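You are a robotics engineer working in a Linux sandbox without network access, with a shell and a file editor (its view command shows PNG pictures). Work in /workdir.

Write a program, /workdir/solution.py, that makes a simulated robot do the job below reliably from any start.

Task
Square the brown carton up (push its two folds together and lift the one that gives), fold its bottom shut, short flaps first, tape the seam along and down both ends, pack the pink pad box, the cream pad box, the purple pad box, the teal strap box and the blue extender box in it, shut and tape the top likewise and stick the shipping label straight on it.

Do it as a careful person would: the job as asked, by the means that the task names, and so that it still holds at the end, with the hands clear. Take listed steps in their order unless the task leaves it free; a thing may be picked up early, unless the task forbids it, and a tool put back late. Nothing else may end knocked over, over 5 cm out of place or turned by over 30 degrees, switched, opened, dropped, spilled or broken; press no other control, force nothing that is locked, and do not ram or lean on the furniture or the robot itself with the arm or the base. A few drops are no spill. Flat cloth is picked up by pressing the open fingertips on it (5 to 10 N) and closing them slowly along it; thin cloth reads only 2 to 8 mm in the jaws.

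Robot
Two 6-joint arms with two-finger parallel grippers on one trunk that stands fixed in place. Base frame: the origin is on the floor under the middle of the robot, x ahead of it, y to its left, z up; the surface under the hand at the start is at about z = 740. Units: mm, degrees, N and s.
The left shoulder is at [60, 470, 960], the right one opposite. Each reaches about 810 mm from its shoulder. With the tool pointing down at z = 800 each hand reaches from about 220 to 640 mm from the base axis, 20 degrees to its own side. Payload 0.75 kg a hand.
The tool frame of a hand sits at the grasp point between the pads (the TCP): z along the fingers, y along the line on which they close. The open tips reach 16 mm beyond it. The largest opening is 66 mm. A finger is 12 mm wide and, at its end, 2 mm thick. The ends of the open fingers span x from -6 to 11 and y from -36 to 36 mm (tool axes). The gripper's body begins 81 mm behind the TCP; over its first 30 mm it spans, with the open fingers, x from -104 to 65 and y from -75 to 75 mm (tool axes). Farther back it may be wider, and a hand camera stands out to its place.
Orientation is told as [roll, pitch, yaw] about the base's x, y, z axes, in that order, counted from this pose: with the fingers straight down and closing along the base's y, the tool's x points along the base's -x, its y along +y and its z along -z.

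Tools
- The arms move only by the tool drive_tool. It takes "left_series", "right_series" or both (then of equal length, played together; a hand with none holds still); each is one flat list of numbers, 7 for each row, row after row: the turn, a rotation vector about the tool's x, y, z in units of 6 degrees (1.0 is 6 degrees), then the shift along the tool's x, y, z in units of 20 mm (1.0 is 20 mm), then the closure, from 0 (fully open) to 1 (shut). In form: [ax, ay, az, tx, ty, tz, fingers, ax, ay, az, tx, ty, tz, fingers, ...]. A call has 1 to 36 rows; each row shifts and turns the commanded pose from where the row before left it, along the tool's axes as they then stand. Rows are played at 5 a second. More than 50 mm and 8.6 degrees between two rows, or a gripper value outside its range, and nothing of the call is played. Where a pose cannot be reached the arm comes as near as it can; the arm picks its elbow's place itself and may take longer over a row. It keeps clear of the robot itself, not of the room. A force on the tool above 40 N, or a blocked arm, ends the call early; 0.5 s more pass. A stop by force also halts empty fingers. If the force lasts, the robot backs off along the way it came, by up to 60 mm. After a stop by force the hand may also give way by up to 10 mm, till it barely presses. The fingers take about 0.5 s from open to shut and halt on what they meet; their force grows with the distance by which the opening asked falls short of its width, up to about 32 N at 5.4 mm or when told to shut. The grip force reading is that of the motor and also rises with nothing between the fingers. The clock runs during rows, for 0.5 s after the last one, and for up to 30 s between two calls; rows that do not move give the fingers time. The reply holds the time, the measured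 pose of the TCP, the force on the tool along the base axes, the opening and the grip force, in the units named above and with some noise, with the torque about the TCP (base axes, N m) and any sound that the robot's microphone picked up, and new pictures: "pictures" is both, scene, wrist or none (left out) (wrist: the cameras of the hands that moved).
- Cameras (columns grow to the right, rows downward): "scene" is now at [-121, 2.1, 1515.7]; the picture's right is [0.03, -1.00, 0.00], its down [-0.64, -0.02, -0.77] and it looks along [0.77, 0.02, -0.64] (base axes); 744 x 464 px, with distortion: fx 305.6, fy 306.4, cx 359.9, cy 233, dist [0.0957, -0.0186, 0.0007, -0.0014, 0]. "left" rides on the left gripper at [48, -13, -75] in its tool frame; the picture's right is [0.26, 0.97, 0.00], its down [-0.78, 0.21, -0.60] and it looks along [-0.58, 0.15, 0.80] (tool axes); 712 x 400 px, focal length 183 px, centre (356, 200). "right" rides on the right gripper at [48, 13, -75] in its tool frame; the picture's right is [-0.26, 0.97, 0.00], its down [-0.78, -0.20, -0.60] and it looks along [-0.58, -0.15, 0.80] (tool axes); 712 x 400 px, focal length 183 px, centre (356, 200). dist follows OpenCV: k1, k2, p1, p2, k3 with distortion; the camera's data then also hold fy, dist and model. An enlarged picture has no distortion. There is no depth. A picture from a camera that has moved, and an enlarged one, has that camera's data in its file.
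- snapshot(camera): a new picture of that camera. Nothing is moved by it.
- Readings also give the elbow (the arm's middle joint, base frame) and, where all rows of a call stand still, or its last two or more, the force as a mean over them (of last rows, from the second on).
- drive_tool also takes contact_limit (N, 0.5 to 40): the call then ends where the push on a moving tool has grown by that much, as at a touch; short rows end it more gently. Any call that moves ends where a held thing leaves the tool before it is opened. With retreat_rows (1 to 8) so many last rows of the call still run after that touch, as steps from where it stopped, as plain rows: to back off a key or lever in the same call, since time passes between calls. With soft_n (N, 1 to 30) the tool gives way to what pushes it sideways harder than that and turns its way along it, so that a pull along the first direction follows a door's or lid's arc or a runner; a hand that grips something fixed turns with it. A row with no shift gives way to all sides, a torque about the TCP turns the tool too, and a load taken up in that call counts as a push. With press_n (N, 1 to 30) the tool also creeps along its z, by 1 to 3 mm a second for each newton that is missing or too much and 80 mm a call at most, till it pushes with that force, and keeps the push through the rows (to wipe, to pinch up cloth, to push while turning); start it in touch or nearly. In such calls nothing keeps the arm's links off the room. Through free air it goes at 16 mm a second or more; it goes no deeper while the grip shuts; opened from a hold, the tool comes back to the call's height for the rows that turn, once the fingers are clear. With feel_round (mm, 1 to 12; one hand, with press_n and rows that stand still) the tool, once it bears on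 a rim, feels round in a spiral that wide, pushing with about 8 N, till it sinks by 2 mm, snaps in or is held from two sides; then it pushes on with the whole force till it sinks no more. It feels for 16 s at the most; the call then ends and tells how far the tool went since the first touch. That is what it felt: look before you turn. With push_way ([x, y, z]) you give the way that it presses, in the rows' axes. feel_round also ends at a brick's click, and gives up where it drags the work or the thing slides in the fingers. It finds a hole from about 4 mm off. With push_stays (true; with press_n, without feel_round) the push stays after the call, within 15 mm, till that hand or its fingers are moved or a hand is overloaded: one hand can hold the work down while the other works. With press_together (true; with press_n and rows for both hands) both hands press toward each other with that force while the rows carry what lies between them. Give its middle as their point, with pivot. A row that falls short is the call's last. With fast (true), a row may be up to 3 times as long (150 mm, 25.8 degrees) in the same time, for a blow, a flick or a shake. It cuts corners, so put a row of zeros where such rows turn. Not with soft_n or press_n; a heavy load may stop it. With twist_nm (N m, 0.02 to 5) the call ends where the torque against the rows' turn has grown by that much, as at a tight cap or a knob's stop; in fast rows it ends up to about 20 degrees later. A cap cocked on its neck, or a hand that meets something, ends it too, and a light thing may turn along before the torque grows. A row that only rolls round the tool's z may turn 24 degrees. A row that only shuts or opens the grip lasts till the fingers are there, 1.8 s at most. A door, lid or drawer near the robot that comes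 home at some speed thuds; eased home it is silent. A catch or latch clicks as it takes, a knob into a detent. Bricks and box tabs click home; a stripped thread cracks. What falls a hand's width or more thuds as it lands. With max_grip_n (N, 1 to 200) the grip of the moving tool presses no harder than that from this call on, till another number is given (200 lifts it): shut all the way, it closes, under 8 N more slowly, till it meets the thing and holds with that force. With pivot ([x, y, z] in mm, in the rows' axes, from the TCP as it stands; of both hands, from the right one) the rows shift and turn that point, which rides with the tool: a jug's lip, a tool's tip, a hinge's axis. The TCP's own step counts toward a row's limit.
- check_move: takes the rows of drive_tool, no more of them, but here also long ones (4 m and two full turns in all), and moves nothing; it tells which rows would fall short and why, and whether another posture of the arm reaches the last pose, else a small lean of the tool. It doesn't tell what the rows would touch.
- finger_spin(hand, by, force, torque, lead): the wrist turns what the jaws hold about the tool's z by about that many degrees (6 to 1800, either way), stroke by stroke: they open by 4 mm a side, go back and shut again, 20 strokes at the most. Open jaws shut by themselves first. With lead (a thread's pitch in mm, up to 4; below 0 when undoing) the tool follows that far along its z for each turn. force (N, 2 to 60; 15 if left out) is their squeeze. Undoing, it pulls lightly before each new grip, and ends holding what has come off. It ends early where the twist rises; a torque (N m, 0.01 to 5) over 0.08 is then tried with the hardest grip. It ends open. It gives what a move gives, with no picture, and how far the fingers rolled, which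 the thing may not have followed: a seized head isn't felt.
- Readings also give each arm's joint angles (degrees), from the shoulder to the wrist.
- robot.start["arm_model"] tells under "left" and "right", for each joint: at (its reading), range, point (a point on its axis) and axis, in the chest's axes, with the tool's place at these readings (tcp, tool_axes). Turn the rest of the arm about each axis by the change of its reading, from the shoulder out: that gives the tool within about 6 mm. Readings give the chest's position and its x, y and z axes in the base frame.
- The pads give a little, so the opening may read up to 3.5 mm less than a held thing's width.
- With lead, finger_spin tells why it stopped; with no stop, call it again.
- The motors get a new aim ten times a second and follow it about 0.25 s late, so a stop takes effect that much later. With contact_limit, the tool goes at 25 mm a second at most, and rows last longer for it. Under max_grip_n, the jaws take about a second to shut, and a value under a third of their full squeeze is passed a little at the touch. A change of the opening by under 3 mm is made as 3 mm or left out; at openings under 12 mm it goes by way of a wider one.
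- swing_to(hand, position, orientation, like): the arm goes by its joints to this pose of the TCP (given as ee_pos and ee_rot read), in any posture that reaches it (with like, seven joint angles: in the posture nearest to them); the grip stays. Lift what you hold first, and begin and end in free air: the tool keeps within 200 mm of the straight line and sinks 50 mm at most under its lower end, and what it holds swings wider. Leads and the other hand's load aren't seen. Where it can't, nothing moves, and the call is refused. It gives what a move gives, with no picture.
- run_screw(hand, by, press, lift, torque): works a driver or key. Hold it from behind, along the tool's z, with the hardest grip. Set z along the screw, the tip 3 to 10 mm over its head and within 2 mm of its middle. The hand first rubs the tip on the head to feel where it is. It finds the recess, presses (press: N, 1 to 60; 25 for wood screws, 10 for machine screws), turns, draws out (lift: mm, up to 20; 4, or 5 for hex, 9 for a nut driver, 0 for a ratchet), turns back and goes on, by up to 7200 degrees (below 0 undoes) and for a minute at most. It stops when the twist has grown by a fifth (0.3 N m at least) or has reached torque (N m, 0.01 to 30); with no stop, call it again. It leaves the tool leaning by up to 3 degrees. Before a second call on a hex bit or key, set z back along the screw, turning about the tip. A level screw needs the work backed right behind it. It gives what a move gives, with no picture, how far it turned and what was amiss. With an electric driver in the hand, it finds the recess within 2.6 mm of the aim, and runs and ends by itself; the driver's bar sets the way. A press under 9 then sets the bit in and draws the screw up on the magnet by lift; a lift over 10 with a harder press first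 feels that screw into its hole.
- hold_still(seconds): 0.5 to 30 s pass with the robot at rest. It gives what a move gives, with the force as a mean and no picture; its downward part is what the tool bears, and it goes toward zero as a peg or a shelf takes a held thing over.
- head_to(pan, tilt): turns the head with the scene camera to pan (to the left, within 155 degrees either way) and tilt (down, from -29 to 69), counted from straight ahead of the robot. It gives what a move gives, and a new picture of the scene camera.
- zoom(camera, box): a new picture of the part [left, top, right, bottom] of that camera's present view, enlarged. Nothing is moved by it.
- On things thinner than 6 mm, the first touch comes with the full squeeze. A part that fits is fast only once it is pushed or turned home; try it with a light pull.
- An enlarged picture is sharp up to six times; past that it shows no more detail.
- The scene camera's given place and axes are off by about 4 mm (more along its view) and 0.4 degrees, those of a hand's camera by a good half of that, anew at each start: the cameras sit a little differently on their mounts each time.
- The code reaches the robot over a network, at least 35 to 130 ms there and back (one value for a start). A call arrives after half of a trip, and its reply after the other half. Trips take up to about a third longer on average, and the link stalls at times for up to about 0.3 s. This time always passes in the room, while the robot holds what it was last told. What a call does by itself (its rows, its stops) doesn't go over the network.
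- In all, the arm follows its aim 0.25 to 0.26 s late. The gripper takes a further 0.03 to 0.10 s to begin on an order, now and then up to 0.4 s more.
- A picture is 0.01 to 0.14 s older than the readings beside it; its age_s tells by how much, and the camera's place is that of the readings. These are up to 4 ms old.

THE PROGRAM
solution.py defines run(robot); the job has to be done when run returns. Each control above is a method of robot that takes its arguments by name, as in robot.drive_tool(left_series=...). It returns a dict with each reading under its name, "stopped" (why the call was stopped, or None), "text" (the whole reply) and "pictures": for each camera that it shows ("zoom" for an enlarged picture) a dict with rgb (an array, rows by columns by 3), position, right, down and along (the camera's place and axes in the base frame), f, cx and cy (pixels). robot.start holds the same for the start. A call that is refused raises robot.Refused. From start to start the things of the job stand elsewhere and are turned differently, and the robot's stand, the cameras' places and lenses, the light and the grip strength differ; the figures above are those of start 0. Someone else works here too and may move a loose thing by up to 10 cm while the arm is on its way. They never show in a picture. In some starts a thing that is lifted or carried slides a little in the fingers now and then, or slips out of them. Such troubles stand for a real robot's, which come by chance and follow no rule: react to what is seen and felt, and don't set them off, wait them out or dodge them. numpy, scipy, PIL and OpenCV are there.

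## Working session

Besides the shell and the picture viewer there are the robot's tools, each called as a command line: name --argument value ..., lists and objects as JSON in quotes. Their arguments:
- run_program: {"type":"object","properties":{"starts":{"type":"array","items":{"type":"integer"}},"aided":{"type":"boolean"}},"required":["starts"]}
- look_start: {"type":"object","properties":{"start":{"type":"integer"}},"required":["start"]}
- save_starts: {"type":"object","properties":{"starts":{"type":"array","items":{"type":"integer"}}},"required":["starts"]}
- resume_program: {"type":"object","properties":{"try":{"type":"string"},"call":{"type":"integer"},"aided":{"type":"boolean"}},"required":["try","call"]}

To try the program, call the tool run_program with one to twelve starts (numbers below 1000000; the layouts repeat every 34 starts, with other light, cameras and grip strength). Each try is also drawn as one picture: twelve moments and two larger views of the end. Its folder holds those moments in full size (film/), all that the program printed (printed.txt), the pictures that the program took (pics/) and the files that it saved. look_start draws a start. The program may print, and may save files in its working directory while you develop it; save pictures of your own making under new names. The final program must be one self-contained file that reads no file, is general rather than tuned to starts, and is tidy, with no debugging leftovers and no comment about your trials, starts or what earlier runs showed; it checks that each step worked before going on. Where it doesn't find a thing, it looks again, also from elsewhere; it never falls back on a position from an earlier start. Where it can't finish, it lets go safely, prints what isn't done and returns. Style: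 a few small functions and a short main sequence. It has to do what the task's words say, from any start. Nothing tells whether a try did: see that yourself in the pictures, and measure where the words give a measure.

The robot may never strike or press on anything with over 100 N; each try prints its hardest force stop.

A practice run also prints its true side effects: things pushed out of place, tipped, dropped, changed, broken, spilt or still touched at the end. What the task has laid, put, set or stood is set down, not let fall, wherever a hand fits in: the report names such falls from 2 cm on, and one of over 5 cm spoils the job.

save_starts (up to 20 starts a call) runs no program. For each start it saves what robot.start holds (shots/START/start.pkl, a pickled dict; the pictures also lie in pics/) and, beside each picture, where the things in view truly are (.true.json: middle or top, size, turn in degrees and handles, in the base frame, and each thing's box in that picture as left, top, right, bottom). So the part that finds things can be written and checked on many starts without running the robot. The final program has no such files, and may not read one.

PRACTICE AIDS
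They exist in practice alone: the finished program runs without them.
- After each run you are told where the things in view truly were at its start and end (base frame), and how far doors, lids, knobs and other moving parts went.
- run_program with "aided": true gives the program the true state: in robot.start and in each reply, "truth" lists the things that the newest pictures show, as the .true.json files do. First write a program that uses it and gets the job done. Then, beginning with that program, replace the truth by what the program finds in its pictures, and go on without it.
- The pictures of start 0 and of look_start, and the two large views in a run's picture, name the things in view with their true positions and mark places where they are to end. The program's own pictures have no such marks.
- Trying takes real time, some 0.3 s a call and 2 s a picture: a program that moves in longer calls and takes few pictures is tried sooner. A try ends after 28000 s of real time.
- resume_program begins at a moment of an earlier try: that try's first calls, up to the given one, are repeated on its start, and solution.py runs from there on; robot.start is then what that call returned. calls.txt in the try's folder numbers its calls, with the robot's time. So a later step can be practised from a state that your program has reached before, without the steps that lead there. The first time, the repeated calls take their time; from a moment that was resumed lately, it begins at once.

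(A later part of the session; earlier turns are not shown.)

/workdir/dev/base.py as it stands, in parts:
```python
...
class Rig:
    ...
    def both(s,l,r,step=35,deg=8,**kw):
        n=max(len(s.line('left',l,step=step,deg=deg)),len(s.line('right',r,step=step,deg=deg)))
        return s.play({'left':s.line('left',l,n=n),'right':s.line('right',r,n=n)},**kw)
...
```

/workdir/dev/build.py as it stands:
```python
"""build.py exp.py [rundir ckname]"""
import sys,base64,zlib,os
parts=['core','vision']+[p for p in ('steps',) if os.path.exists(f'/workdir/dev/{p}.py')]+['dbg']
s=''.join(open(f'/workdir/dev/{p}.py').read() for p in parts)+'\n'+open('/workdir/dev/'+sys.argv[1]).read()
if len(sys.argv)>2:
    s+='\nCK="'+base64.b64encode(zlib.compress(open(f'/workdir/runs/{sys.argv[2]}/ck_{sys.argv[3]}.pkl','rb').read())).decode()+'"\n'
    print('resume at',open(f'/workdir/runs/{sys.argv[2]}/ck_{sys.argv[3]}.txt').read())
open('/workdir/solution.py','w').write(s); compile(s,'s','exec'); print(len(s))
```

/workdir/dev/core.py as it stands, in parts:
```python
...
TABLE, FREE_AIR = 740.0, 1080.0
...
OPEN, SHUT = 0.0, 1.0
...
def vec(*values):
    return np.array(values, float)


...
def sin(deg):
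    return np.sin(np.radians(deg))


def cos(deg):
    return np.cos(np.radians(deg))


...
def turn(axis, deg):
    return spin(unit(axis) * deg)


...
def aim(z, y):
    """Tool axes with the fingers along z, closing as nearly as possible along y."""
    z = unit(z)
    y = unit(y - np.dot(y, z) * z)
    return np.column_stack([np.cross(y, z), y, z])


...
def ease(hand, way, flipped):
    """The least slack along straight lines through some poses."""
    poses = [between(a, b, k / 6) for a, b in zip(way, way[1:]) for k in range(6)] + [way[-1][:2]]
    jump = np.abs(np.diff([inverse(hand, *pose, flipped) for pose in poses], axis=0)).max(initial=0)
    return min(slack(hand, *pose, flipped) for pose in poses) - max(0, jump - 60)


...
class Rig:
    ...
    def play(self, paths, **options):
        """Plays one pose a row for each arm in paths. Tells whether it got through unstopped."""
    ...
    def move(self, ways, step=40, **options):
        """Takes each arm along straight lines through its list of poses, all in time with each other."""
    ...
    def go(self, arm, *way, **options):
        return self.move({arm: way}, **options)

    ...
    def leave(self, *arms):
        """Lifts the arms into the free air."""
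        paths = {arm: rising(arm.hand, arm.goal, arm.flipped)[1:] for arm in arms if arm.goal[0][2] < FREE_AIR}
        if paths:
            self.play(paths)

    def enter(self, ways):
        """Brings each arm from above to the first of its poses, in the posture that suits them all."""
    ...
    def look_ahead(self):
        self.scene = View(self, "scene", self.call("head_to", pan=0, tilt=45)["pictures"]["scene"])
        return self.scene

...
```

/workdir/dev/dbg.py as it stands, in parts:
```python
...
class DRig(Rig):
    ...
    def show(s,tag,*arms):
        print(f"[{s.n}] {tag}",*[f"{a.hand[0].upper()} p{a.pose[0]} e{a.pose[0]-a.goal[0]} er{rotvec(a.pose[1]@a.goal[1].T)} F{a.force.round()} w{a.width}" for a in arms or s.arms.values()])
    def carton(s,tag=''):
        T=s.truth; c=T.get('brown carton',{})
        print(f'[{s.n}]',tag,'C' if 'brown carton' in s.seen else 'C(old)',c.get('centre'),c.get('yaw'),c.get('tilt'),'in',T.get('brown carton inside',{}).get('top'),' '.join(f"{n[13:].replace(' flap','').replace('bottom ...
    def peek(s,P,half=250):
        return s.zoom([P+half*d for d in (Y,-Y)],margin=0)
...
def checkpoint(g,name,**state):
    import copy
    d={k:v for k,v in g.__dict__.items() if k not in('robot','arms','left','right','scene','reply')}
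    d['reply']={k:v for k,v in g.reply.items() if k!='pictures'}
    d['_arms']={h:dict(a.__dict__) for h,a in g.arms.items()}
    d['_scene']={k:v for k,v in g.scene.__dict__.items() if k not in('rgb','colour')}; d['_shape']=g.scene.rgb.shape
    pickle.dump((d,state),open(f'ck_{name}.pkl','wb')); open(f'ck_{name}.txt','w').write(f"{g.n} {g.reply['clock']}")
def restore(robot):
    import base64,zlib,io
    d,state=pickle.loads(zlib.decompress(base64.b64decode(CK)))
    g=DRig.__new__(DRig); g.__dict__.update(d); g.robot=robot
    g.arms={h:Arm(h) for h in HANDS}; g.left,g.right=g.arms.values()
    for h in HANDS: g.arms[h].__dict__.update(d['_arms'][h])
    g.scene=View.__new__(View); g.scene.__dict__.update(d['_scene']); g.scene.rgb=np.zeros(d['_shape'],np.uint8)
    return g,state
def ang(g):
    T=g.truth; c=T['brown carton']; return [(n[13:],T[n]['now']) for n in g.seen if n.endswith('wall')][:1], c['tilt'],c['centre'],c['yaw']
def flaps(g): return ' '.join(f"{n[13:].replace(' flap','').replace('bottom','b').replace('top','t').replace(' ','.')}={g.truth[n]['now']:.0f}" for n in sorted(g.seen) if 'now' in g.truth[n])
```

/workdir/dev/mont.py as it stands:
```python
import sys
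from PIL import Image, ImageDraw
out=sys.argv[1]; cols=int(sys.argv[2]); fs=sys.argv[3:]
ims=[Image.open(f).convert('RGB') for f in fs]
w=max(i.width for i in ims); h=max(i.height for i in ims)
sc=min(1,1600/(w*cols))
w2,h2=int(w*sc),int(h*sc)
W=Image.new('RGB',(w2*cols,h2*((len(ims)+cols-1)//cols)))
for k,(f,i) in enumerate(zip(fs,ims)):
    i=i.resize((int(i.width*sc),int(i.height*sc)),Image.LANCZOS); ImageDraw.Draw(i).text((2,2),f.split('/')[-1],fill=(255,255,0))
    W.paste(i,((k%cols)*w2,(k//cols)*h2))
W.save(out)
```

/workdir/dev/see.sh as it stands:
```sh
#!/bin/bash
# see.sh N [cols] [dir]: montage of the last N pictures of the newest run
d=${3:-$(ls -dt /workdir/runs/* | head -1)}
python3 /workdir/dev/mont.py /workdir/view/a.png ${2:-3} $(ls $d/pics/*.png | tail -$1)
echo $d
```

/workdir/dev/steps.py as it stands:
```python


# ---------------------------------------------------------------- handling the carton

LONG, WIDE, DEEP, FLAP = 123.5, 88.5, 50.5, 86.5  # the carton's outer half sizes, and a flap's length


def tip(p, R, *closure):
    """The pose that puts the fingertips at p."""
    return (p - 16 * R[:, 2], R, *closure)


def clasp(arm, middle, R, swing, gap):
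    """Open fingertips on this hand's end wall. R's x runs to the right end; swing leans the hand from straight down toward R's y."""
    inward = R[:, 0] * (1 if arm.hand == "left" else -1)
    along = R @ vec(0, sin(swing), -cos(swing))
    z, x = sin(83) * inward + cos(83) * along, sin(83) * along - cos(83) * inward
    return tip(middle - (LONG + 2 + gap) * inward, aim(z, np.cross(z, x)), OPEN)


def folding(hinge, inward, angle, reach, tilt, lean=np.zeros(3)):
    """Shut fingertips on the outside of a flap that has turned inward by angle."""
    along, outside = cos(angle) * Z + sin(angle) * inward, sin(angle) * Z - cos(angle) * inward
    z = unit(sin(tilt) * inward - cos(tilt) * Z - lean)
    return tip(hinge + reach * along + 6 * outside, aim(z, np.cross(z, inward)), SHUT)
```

resume_program --try "027_start6" --call 63 --aided true

```text
start 6: the program ran to its end; ended at 180 s after 29 calls; force stops 0; side effects: none; picture: runs/028_start6/film.png
truly, at the start (base frame, mm): brown carton middle [420.0, -65.0, 742.0], turned -90.0 degrees; pink pad box middle [493.0, 284.0, 767.0], turned 3.0 degrees; brown carton inside top [375.0, -65.0, 828.0], turned -90.0 degrees; cream pad box middle [348.0, 282.0, 767.0], turned -2.0 degrees; purple pad box middle [538.0, 198.0, 767.0], turned 1.0 degrees; teal strap box middle [415.0, 197.0, 764.0], turned 4.0 degrees; blue extender box middle [303.0, 196.0, 764.0], turned -3.0 degrees; shipping label middle [654.0, -275.0, 815.0], turned -90.0 degrees; goods board middle [423.0, 240.0, 744.0], turned -89.0 degrees; brown carton left bottom flap middle [330.0, -30.0, 749.0], turned to 0.0 degrees (shut 90.0, open 0.0); brown carton front bottom flap middle [326.0, -65.0, 742.0], turned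 to 0.0 degrees (shut 90.0, open 0.0); brown carton left wall middle [420.0, -30.0, 749.0], turned to 2.0 degrees (shut 90.0, open 0.0); brown carton back bottom flap middle [326.0, -235.0, 752.0], turned to 0.0 degrees (shut 90.0, open 0.0); brown carton back wall middle [420.0, -235.0, 752.0], turned to 178.0 degrees (shut 90.0, open 0.0); brown carton left top flap middle [510.0, -30.0, 749.0], turned to 0.0 degrees (shut 90.0, open 0.0); brown carton front top flap middle [514.0, -65.0, 742.0], turned to 0.0 degrees (shut 90.0, open 0.0)
truly, at the end (base frame, mm): brown carton middle [365.0, -109.0, 876.0], turned -92.0 degrees; pink pad box middle [493.0, 284.0, 767.0], turned 3.0 degrees; cream pad box middle [348.0, 282.0, 767.0], turned -2.0 degrees; purple pad box middle [538.0, 198.0, 767.0], turned 1.0 degrees; teal strap box middle [415.0, 197.0, 764.0], turned 4.0 degrees; blue extender box middle [303.0, 196.0, 764.0], turned -3.0 degrees; shipping label middle [654.0, -275.0, 815.0], turned -90.0 degrees; brown carton front bottom flap middle [364.0, -109.0, 970.0], turned to -0.8 degrees (shut 90.0, open 0.0); brown carton right bottom flap middle [450.0, -197.0, 938.0], turned to 69.9 degrees (shut 90.0, open 0.0); brown carton back bottom flap middle [539.0, -122.0, 970.0], turned to -0.9 degrees (shut 90.0, open 0.0); brown carton left bottom flap middle [452.0, -33.0, 941.0], turned to 65.0 degrees (shut 90.0, open 0.0); brown carton right wall middle [447.0, -237.0, 876.0], turned to 87.5 degrees (shut 90.0, open 0.0); brown carton back wall middle [538.0, -122.0, 876.0], turned to 92.5 degrees (shut 90.0, open 0.0); brown carton left wall middle [455.0, 6.0, 876.0], turned to 87.5 degrees (shut 90.0, open 0.0); brown carton right top flap middle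 [447.0, -237.0, 787.0], turned to 0.0 degrees (shut 90.0, open 0.0); brown carton front top flap middle [365.0, -109.0, 783.0], turned to 0.5 degrees (shut 90.0, open 0.0)
truly, parts that move: brown carton left bottom flap turns from 90 (shut) to 0 (open) degrees: 0 at the start, 0 to 124.9 on the way, 65 at the end; brown carton front bottom flap turns from 90 (shut) to 0 (open) degrees: 0 at the start, -0.8 to 0.7 on the way, -0.8 at the end; brown carton left wall turns from 90 (shut) to 0 (open) degrees: 2 at the start, 2 to 90.1 on the way, 87.5 at the end; brown carton back bottom flap turns from 90 (shut) to 0 (open) degrees: 0 at the start, -1.5 to 0 on the way, -0.9 at the end; brown carton back wall turns from 90 (shut) to 0 (open) degrees: 178 at the start, 89.9 to 178 on the way, 92.5 at the end; brown carton left top flap turns from 90 (shut) to 0 (open) degrees: 0 at the start, 0 to 0 on the way, -0 at the end; brown carton front top flap turns from 90 (shut) to 0 (open) degrees: 0 at the start, 0 to 0.8 on the way, 0.5 at the end; brown carton right wall turns from 90 (shut) to 0 (open) degrees: 88.5 at the start, 86.3 to 90.1 on the way, 87.5 at the end
3.8] e[2.5 0.6 9.4] er[-0.6 -0.7  0.4] F[ 4. -5. 11.] w0.0 R p[ 426.7 -220.5  949.3] e[ 3.9 -2.7  4.9] er[-0.2 -0.5 -0.5] F[ 4. -3.  9.] w0.0
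back.b=-1 back.wall=92 front.b=-1 left.b=78 left.wall=88 right.b=84 right.t=0 right.wall=88
  back back.b=-1 back.wall=92 front.b=-1 left.b=38 left.wall=88 right.b=42 right.t=0 right.wall=88 ([311.0, -169.0, 876.0], -73.0)
[70] 110 L p[382.2 -82.6 936.4] e[ 1.3 -1.7 11.3] er[-0.8 -0.7 -0.4] F[ 15. -28.   6.] w0.0 R p[ 423.5 -218.8  931. ] e[0.4 0.3 5.8] er[ 0.4 -0.5 -0.1] F[ 2. -0. 10.] w0.0
back.b=-2 back.wall=92 front.b=-1 left.b=94 left.wall=88 right.b=104 right.t=0 right.wall=88
  back back.b=-2 back.wall=92 front.b=-1 left.b=48 left.wall=88 right.b=53 right.t=0 right.wall=88 ([311.0, -169.0, 876.0], -72.0)
[72] 125 L p[379.2 -78.  919.4] e[-0.2 -2.1  7.7] er[-0.8 -0.6  0.1] F[ 15. -26.   5.] w0.0 R p[ 425.2 -220.5  915.7] e[0.5 3.6 4. ] er[ 0.3 -0.3  0. ] F[1. 3. 8.] w0.0
back.b=-2 back.wall=92 front.b=-1 left.b=112 left.wall=88 right.b=120 right.t=0 right.wall=88
  back back.b=-2 back.wall=92 front.b=-1 left.b=58 left.wall=88 right.b=63 right.t=0 right.wall=88 ([312.0, -170.0, 876.0], -72.0)
[74] 138 L p[377.7 -71.9 909. ] e[-0.1 -1.1  5.3] er[-0.7 -0.5  0.1] F[ 13. -26.   4.] w0.0 R p[ 425.3 -223.9  907.1] e[-0.9  5.3  3.4] er[ 0.7 -0.3  0.1] F[1. 3. 8.] w0.0
back.wall=92 front.b=-1 left.b=125 left.t=-0 left.wall=88 right.b=129 right.t=0 right.wall=88
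  back back.b=-1 back.wall=92 front.b=-1 left.b=65 left.wall=88 right.b=70 right.t=0 right.wall=88 ([313.0, -170.0, 876.0], -72.0)
back.b=-1 back.wall=92 front.b=-1 left.b=65 left.t=-0 left.wall=88 right.b=70 right.wall=88
-8 -8
[81] long L p[ 353.5 -110.5  935.5] e[-17.8  44.1 -12.2] er[ 0.1 -0.1  0.1] F[-3.  7.  2.] w0.0
back.b=-1 back.wall=93 front.b=-1 front.t=0 left.b=65 left.wall=87 right.b=70 right.wall=87 ([366.0, -105.0, 876.0], -92.0)
back.b=-1 back.wall=93 front.b=-1 left.b=65 left.wall=87 right.b=70 right.t=0 right.wall=87 ([367.0, -105.0, 876.0], -92.0)
-8 -19
[88] long R p[ 433.  -144.5  948.6] e[0.3 0.9 0.9] er[-0.  -0.2 -0. ] F[22. 12.  4.] w0.0
back.b=-1 back.wall=92 front.b=-1 front.t=0 left.b=65 left.wall=88 right.b=75 right.wall=88 ([365.0, -109.0, 876.0], -92.0)
  ! 91 ['right hand out of reach, approached as far as the arm can: row 3 (row 3: joint 5 at its end (1 is at the shoulder); short by 11.0 mm and 0.0 degrees)']
back.b=-1 back.wall=92 front.b=-1 left.b=65 left.wall=88 right.b=70 right.t=0 right.wall=88 ([365.0, -109.0, 876.0], -92.0)
```

```bash
cd /workdir && dev/see.sh 6 3
```

```text
/workdir/runs/028_start6
```

View /workdir/view/a.png

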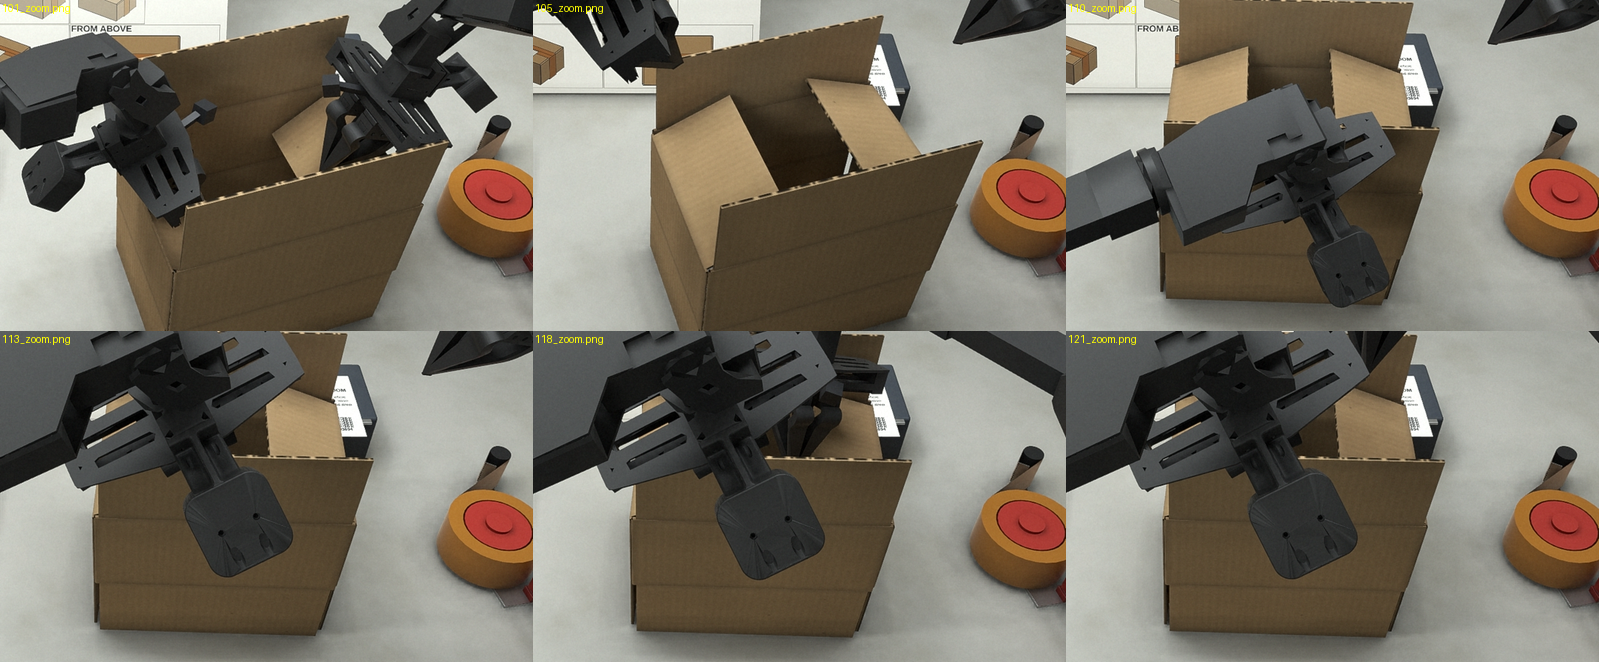

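```bash
cd /workdir
python3 - <<'EOF'
s=open('/workdir/dev/steps.py').read()
s=s[:s.index("def folding(")]+'''def fork(arm, rim, R, inset, across, height, twist=0.0):
    """An open hand that reaches in, nearly level, over its end of the carton.

    The left hand has the near long flap between its fingers, the right hand the far one. The inner finger is
    inset from the end, across from the seam and height over the rim; twist raises the outer finger.
    """
    R = R @ turn(Z, 0 if arm.hand == "left" else 180)
    level = turn(Y, 22) @ turn(X, -twist)
    inner = vec(inset - LONG, across, height + 8)
    return tip(rim + R @ (inner - 33 * level[:, 1]), R @ aim(level[:, 0], level[:, 1]), OPEN)
'''
open('/workdir/dev/steps.py','w').write(s)
EOF
cat > dev/e13.py <<'EOF'
def run(robot):
    g,st=restore(robot); L,Rt=g.left,g.right; arms=(L,Rt)
    rim=vec(402,-150,TABLE+137+50); R=turn(Z,-73); M=rim
    F=lambda a,*p: fork(a,rim,R,*p)
    def short(a,t): return F(a,3+52*sin(t)-3*cos(t),-39,52*cos(t)-10*cos(t))
    def shut(a,up): return [F(a,55,*p) for p in ((-39,up,0),(-39,up,35),(-10,up,35),(12,up,25),(31,up,4))]
    def raised(a,tw,h): return F(a,55,-35+66*cos(tw),h+66*sin(tw)*cos(22),-tw)
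    ways={a:[short(a,t) for t in (-25,0,45,90)]+shut(a,0)+([raised(a,70,0)] if a is L else []) for a in arms}
    print([(round(ease(a.hand,ways[a],False)),round(ease(a.hand,ways[a],True))) for a in arms])
    g.enter(ways); g.look_ahead()
    def st(t): g.show(t); print('   ',flaps(g),ang(g)[1:]); g.peek(M,250)
    g.play({a:[short(a,t) for t in np.arange(-20,91,7.3)] for a in arms})
    g.move({L:[F(L,55,-39,-2)],Rt:[F(Rt,55,-39,-9)]},step=4); st('short')
    g.go(L,*shut(L,-2)[:3],step=6); st('half')
    g.go(L,*shut(L,-2)[3:],step=6); 
    g.go(L,*[raised(L,t,-3) for t in (0,20,45,70)],step=10); st('near')
    g.go(Rt,*shut(Rt,6),F(Rt,55,33,0),step=6); st('far')
    g.go(L,*[raised(L,t,-4) for t in (45,20,0)],step=10); st('both')
    g.go(Rt,F(Rt,45,33,25)); g.leave(Rt); st('left')
    checkpoint(g,'shut',rim=rim,R=R)
EOF
python3 dev/build.py e13.py 027_start6 up
```

```text
resume at 63 111.5
35333
```

resume_program --try "027_start6" --call 63 --aided true

```text
start 6: the program ran to its end; ended at 145 s after 19 calls; force stops 0; side effects: order carton left bottom is still touched; order carton back bottom is still touched; picture: runs/029_start6/film.png
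truly, at the start (base frame, mm): brown carton middle [420.0, -65.0, 742.0], turned -90.0 degrees; pink pad box middle [493.0, 284.0, 767.0], turned 3.0 degrees; brown carton inside top [375.0, -65.0, 828.0], turned -90.0 degrees; cream pad box middle [348.0, 282.0, 767.0], turned -2.0 degrees; purple pad box middle [538.0, 198.0, 767.0], turned 1.0 degrees; teal strap box middle [415.0, 197.0, 764.0], turned 4.0 degrees; blue extender box middle [303.0, 196.0, 764.0], turned -3.0 degrees; shipping label middle [654.0, -275.0, 815.0], turned -90.0 degrees; goods board middle [423.0, 240.0, 744.0], turned -89.0 degrees; brown carton left bottom flap middle [330.0, -30.0, 749.0], turned to 0.0 degrees (shut 90.0, open 0.0); brown carton front bottom flap middle [326.0, -65.0, 742.0], turned to 0.0 degrees (shut 90.0, open 0.0); brown carton left wall middle [420.0, -30.0, 749.0], turned to 2.0 degrees (shut 90.0, open 0.0); brown carton back bottom flap middle [326.0, -235.0, 752.0], turned to 0.0 degrees (shut 90.0, open 0.0); brown carton back wall middle [420.0, -235.0, 752.0], turned to 178.0 degrees (shut 90.0, open 0.0); brown carton left top flap middle [510.0, -30.0, 749.0], turned to 0.0 degrees (shut 90.0, open 0.0); brown carton front top flap middle [514.0, -65.0, 742.0], turned to 0.0 degrees (shut 90.0, open 0.0)
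truly, at the end (base frame, mm): brown carton middle [326.0, -129.0, 876.0], turned -55.0 degrees; pink pad box middle [493.0, 284.0, 767.0], turned 3.0 degrees; brown carton inside top [397.0, -80.0, 921.0], turned -55.0 degrees; cream pad box middle [348.0, 282.0, 767.0], turned -2.0 degrees; purple pad box middle [538.0, 198.0, 767.0], turned 1.0 degrees; teal strap box middle [415.0, 197.0, 764.0], turned 4.0 degrees; blue extender box middle [303.0, 196.0, 764.0], turned -3.0 degrees; shipping label middle [654.0, -275.0, 815.0], turned -90.0 degrees; brown carton left bottom flap middle [353.0, -18.0, 933.0], turned to 77.0 degrees (shut 90.0, open 0.0); brown carton front bottom flap middle [325.0, -129.0, 970.0], turned to -1.3 degrees (shut 90.0, open 0.0); brown carton back bottom flap middle [475.0, -35.0, 970.0], turned to -3.7 degrees (shut 90.0, open 0.0); brown carton left wall middle [330.0, 18.0, 876.0], turned to 87.5 degrees (shut 90.0, open 0.0); brown carton back wall middle [473.0, -36.0, 876.0], turned to 92.5 degrees (shut 90.0, open 0.0); brown carton right bottom flap middle [465.0, -178.0, 966.0], turned to 7.2 degrees (shut 90.0, open 0.0); brown carton right wall middle [468.0, -183.0, 876.0], turned to 87.5 degrees (shut 90.0, open 0.0); brown carton front top flap middle [328.0, -127.0, 783.0], turned to 3.5 degrees (shut 90.0, open 0.0)
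truly, parts that move: brown carton left bottom flap turns from 90 (shut) to 0 (open) degrees: 0 at the start, 0 to 84.9 on the way, 77 at the end; brown carton front bottom flap turns from 90 (shut) to 0 (open) degrees: 0 at the start, -1.5 to 0.7 on the way, -1.3 at the end; brown carton left wall turns from 90 (shut) to 0 (open) degrees: 2 at the start, 2 to 92.3 on the way, 87.5 at the end; brown carton back bottom flap turns from 90 (shut) to 0 (open) degrees: 0 at the start, -3.7 to 0 on the way, -3.7 at the end; brown carton back wall turns from 90 (shut) to 0 (open) degrees: 178 at the start, 87.7 to 178 on the way, 92.5 at the end; brown carton left top flap turns from 90 (shut) to 0 (open) degrees: 0 at the start, 0 to 0 on the way, -0 at the end; brown carton front top flap turns from 90 (shut) to 0 (open) degrees: 0 at the start, 0 to 3.5 on the way, 3.5 at the end; brown carton right bottom flap turns from 90 (shut) to 0 (open) degrees: -0 at the start, -0 to 8.6 on the way, 7.2 at the end
[(-290, 10), (19, 9)]
[69] short L p[307.3 -94.1 947.1] e[-1.5 -2.7  8.1] er[-0.8 -0.8 -0.5] F[-2.  3.  6.] w66.0 R p[ 496.9 -209.7  931.8] e[ 1.6 -1.  -0.2] er[-0.  -0.2 -0.3] F[ 3. -2.  4.] w65.5
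    back.b=-1 back.wall=88 front.b=1 left.b=85 left.t=-0 left.wall=92 right.b=8 right.t=0 right.wall=92 (90, [305.0, -173.0, 876.0], -49.0)
[71] half L p[342.  -91.3 964. ] e[-2.3 -3.3  7.4] er[-0.8 -0.1 -0.2] F[-9. 14.  7.] w65.5 R p[ 496.2 -208.3  930.6] e[ 0.9  0.4 -1.4] er[-0.  -0.1 -0.1] F[ 3. -2.  4.] w65.5
    back.b=-1 back.wall=88 front.b=1 left.b=85 left.wall=92 right.b=7 right.t=0 right.wall=92 (90, [309.0, -163.0, 876.0], -52.0)
[74] near L p[350.2 -68.3 972.3] e[-1.4 -2.2  5.6] er[-0.7 -0.3 -0.2] F[  8. -12.  -4.] w65.8 R p[ 495.2 -207.5  929.8] e[-0.1  1.2 -2.2] er[-0.   0.1 -0. ] F[-1. -1.  3.] w65.5
    back.b=-1 back.wall=88 front.b=-2 left.b=85 left.wall=92 right.b=7 right.t=0 right.wall=92 (90, [332.0, -110.0, 876.0], -61.0)
[76] far L p[349.7 -67.9 972.7] e[-1.9 -1.8  6. ] er[-0.7 -0.3 -0.2] F[  5. -10.  -4.] w65.8 R p[ 427.5 -229.8  941.7] e[ 1.1 -0.1  0.7] er[ 0.1 -0.1  0.1] F[2. 1. 3.] w65.5
    back.b=-1 back.wall=88 front.b=-2 left.b=85 left.wall=92 right.b=7 right.t=0 right.wall=92 (90, [331.0, -109.0, 876.0], -61.0)
[78] both L p[382.2 -70.  955.6] e[ 6.5  0.9 18.6] er[-1.3 -2.  -0.1] F[-7. 13. 11.] w66.0 R p[ 427.4 -230.4  940.8] e[ 1.  -0.7 -0.1] er[ 0.   0.1 -0. ] F[ 0. -0.  5.] w65.8
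    back.b=-3 back.wall=92 front.b=-1 left.b=80 left.wall=88 right.b=7 right.t=0 right.wall=88 (90, [326.0, -128.0, 876.0], -56.0)
[81] left L p[382.3 -71.  955.7] e[ 6.5 -0.1 18.7] er[-1.6 -1.5  0.2] F[-5. 10. 13.] w66.0 R p[ 387.3 -261.  1090. ] e[1.3 1.4 0.2] er[-0.2  0.   0.3] F[11.  2.  0.] w65.5
    back.b=-4 back.wall=92 front.b=-1 front.t=4 left.b=77 left.wall=88 right.b=7 right.wall=88 (90, [326.0, -129.0, 876.0], -55.0)
```

```bash
cd /workdir && dev/see.sh 6 3
```

```text
/workdir/runs/029_start6
```

View /workdir/view/a.png

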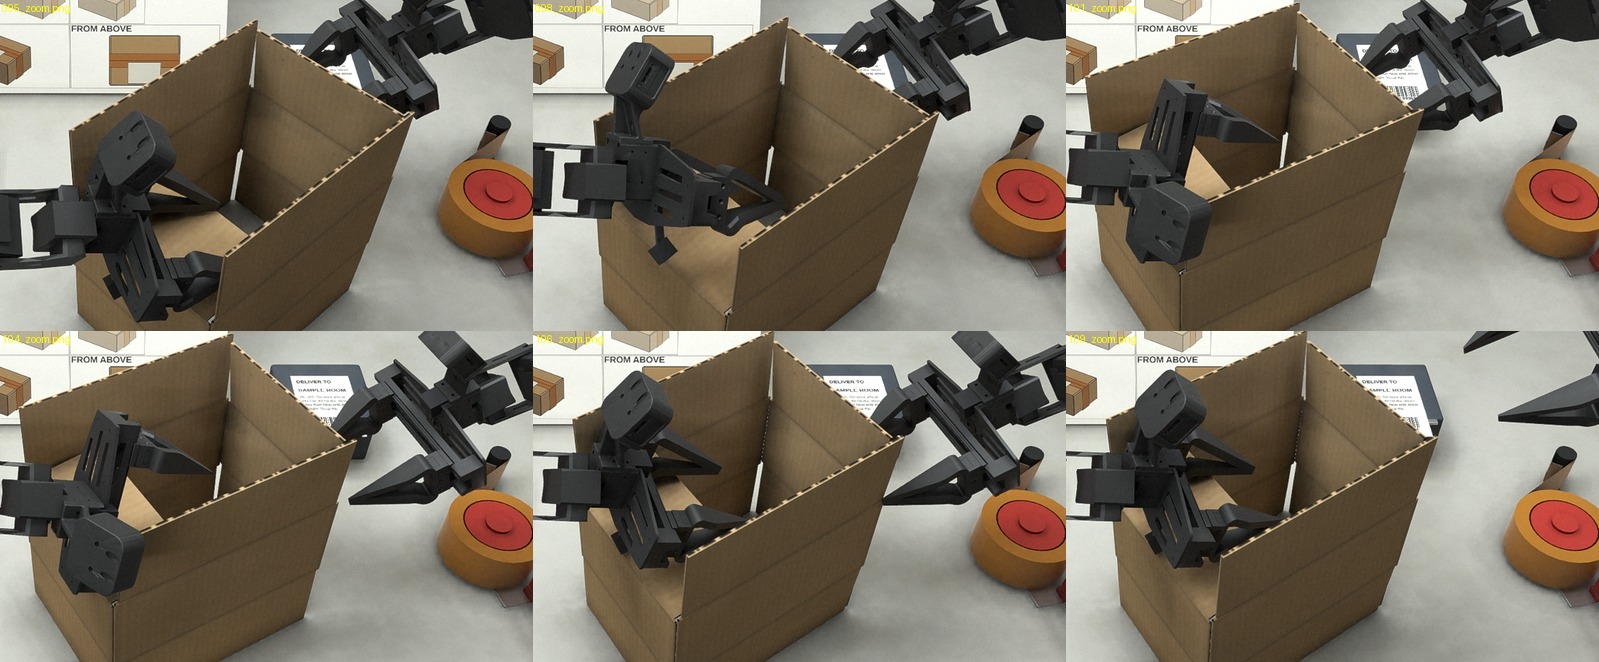

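```bash
cd /workdir && ls && wc -l dev/*.py
```

```text
dev
pics
runs
shots
solution.py
start0
view
  107 dev/base.py
    8 dev/build.py
  350 dev/core.py
   41 dev/dbg.py
   17 dev/e1.py
   25 dev/e10.py
   18 dev/e11.py
   19 dev/e12.py
   20 dev/e13.py
   17 dev/e2.py
   27 dev/e3.py
   20 dev/e4.py
   17 dev/e5.py
   17 dev/e6.py
   25 dev/e7.py
   20 dev/e8.py
   25 dev/e9.py
   31 dev/fitkin.py
   14 dev/lay.py
   12 dev/mont.py
   30 dev/steps.py
   25 dev/t_cal.py
   16 dev/t_fr.py
   16 dev/util.py
  173 dev/vision.py
 1090 total
```

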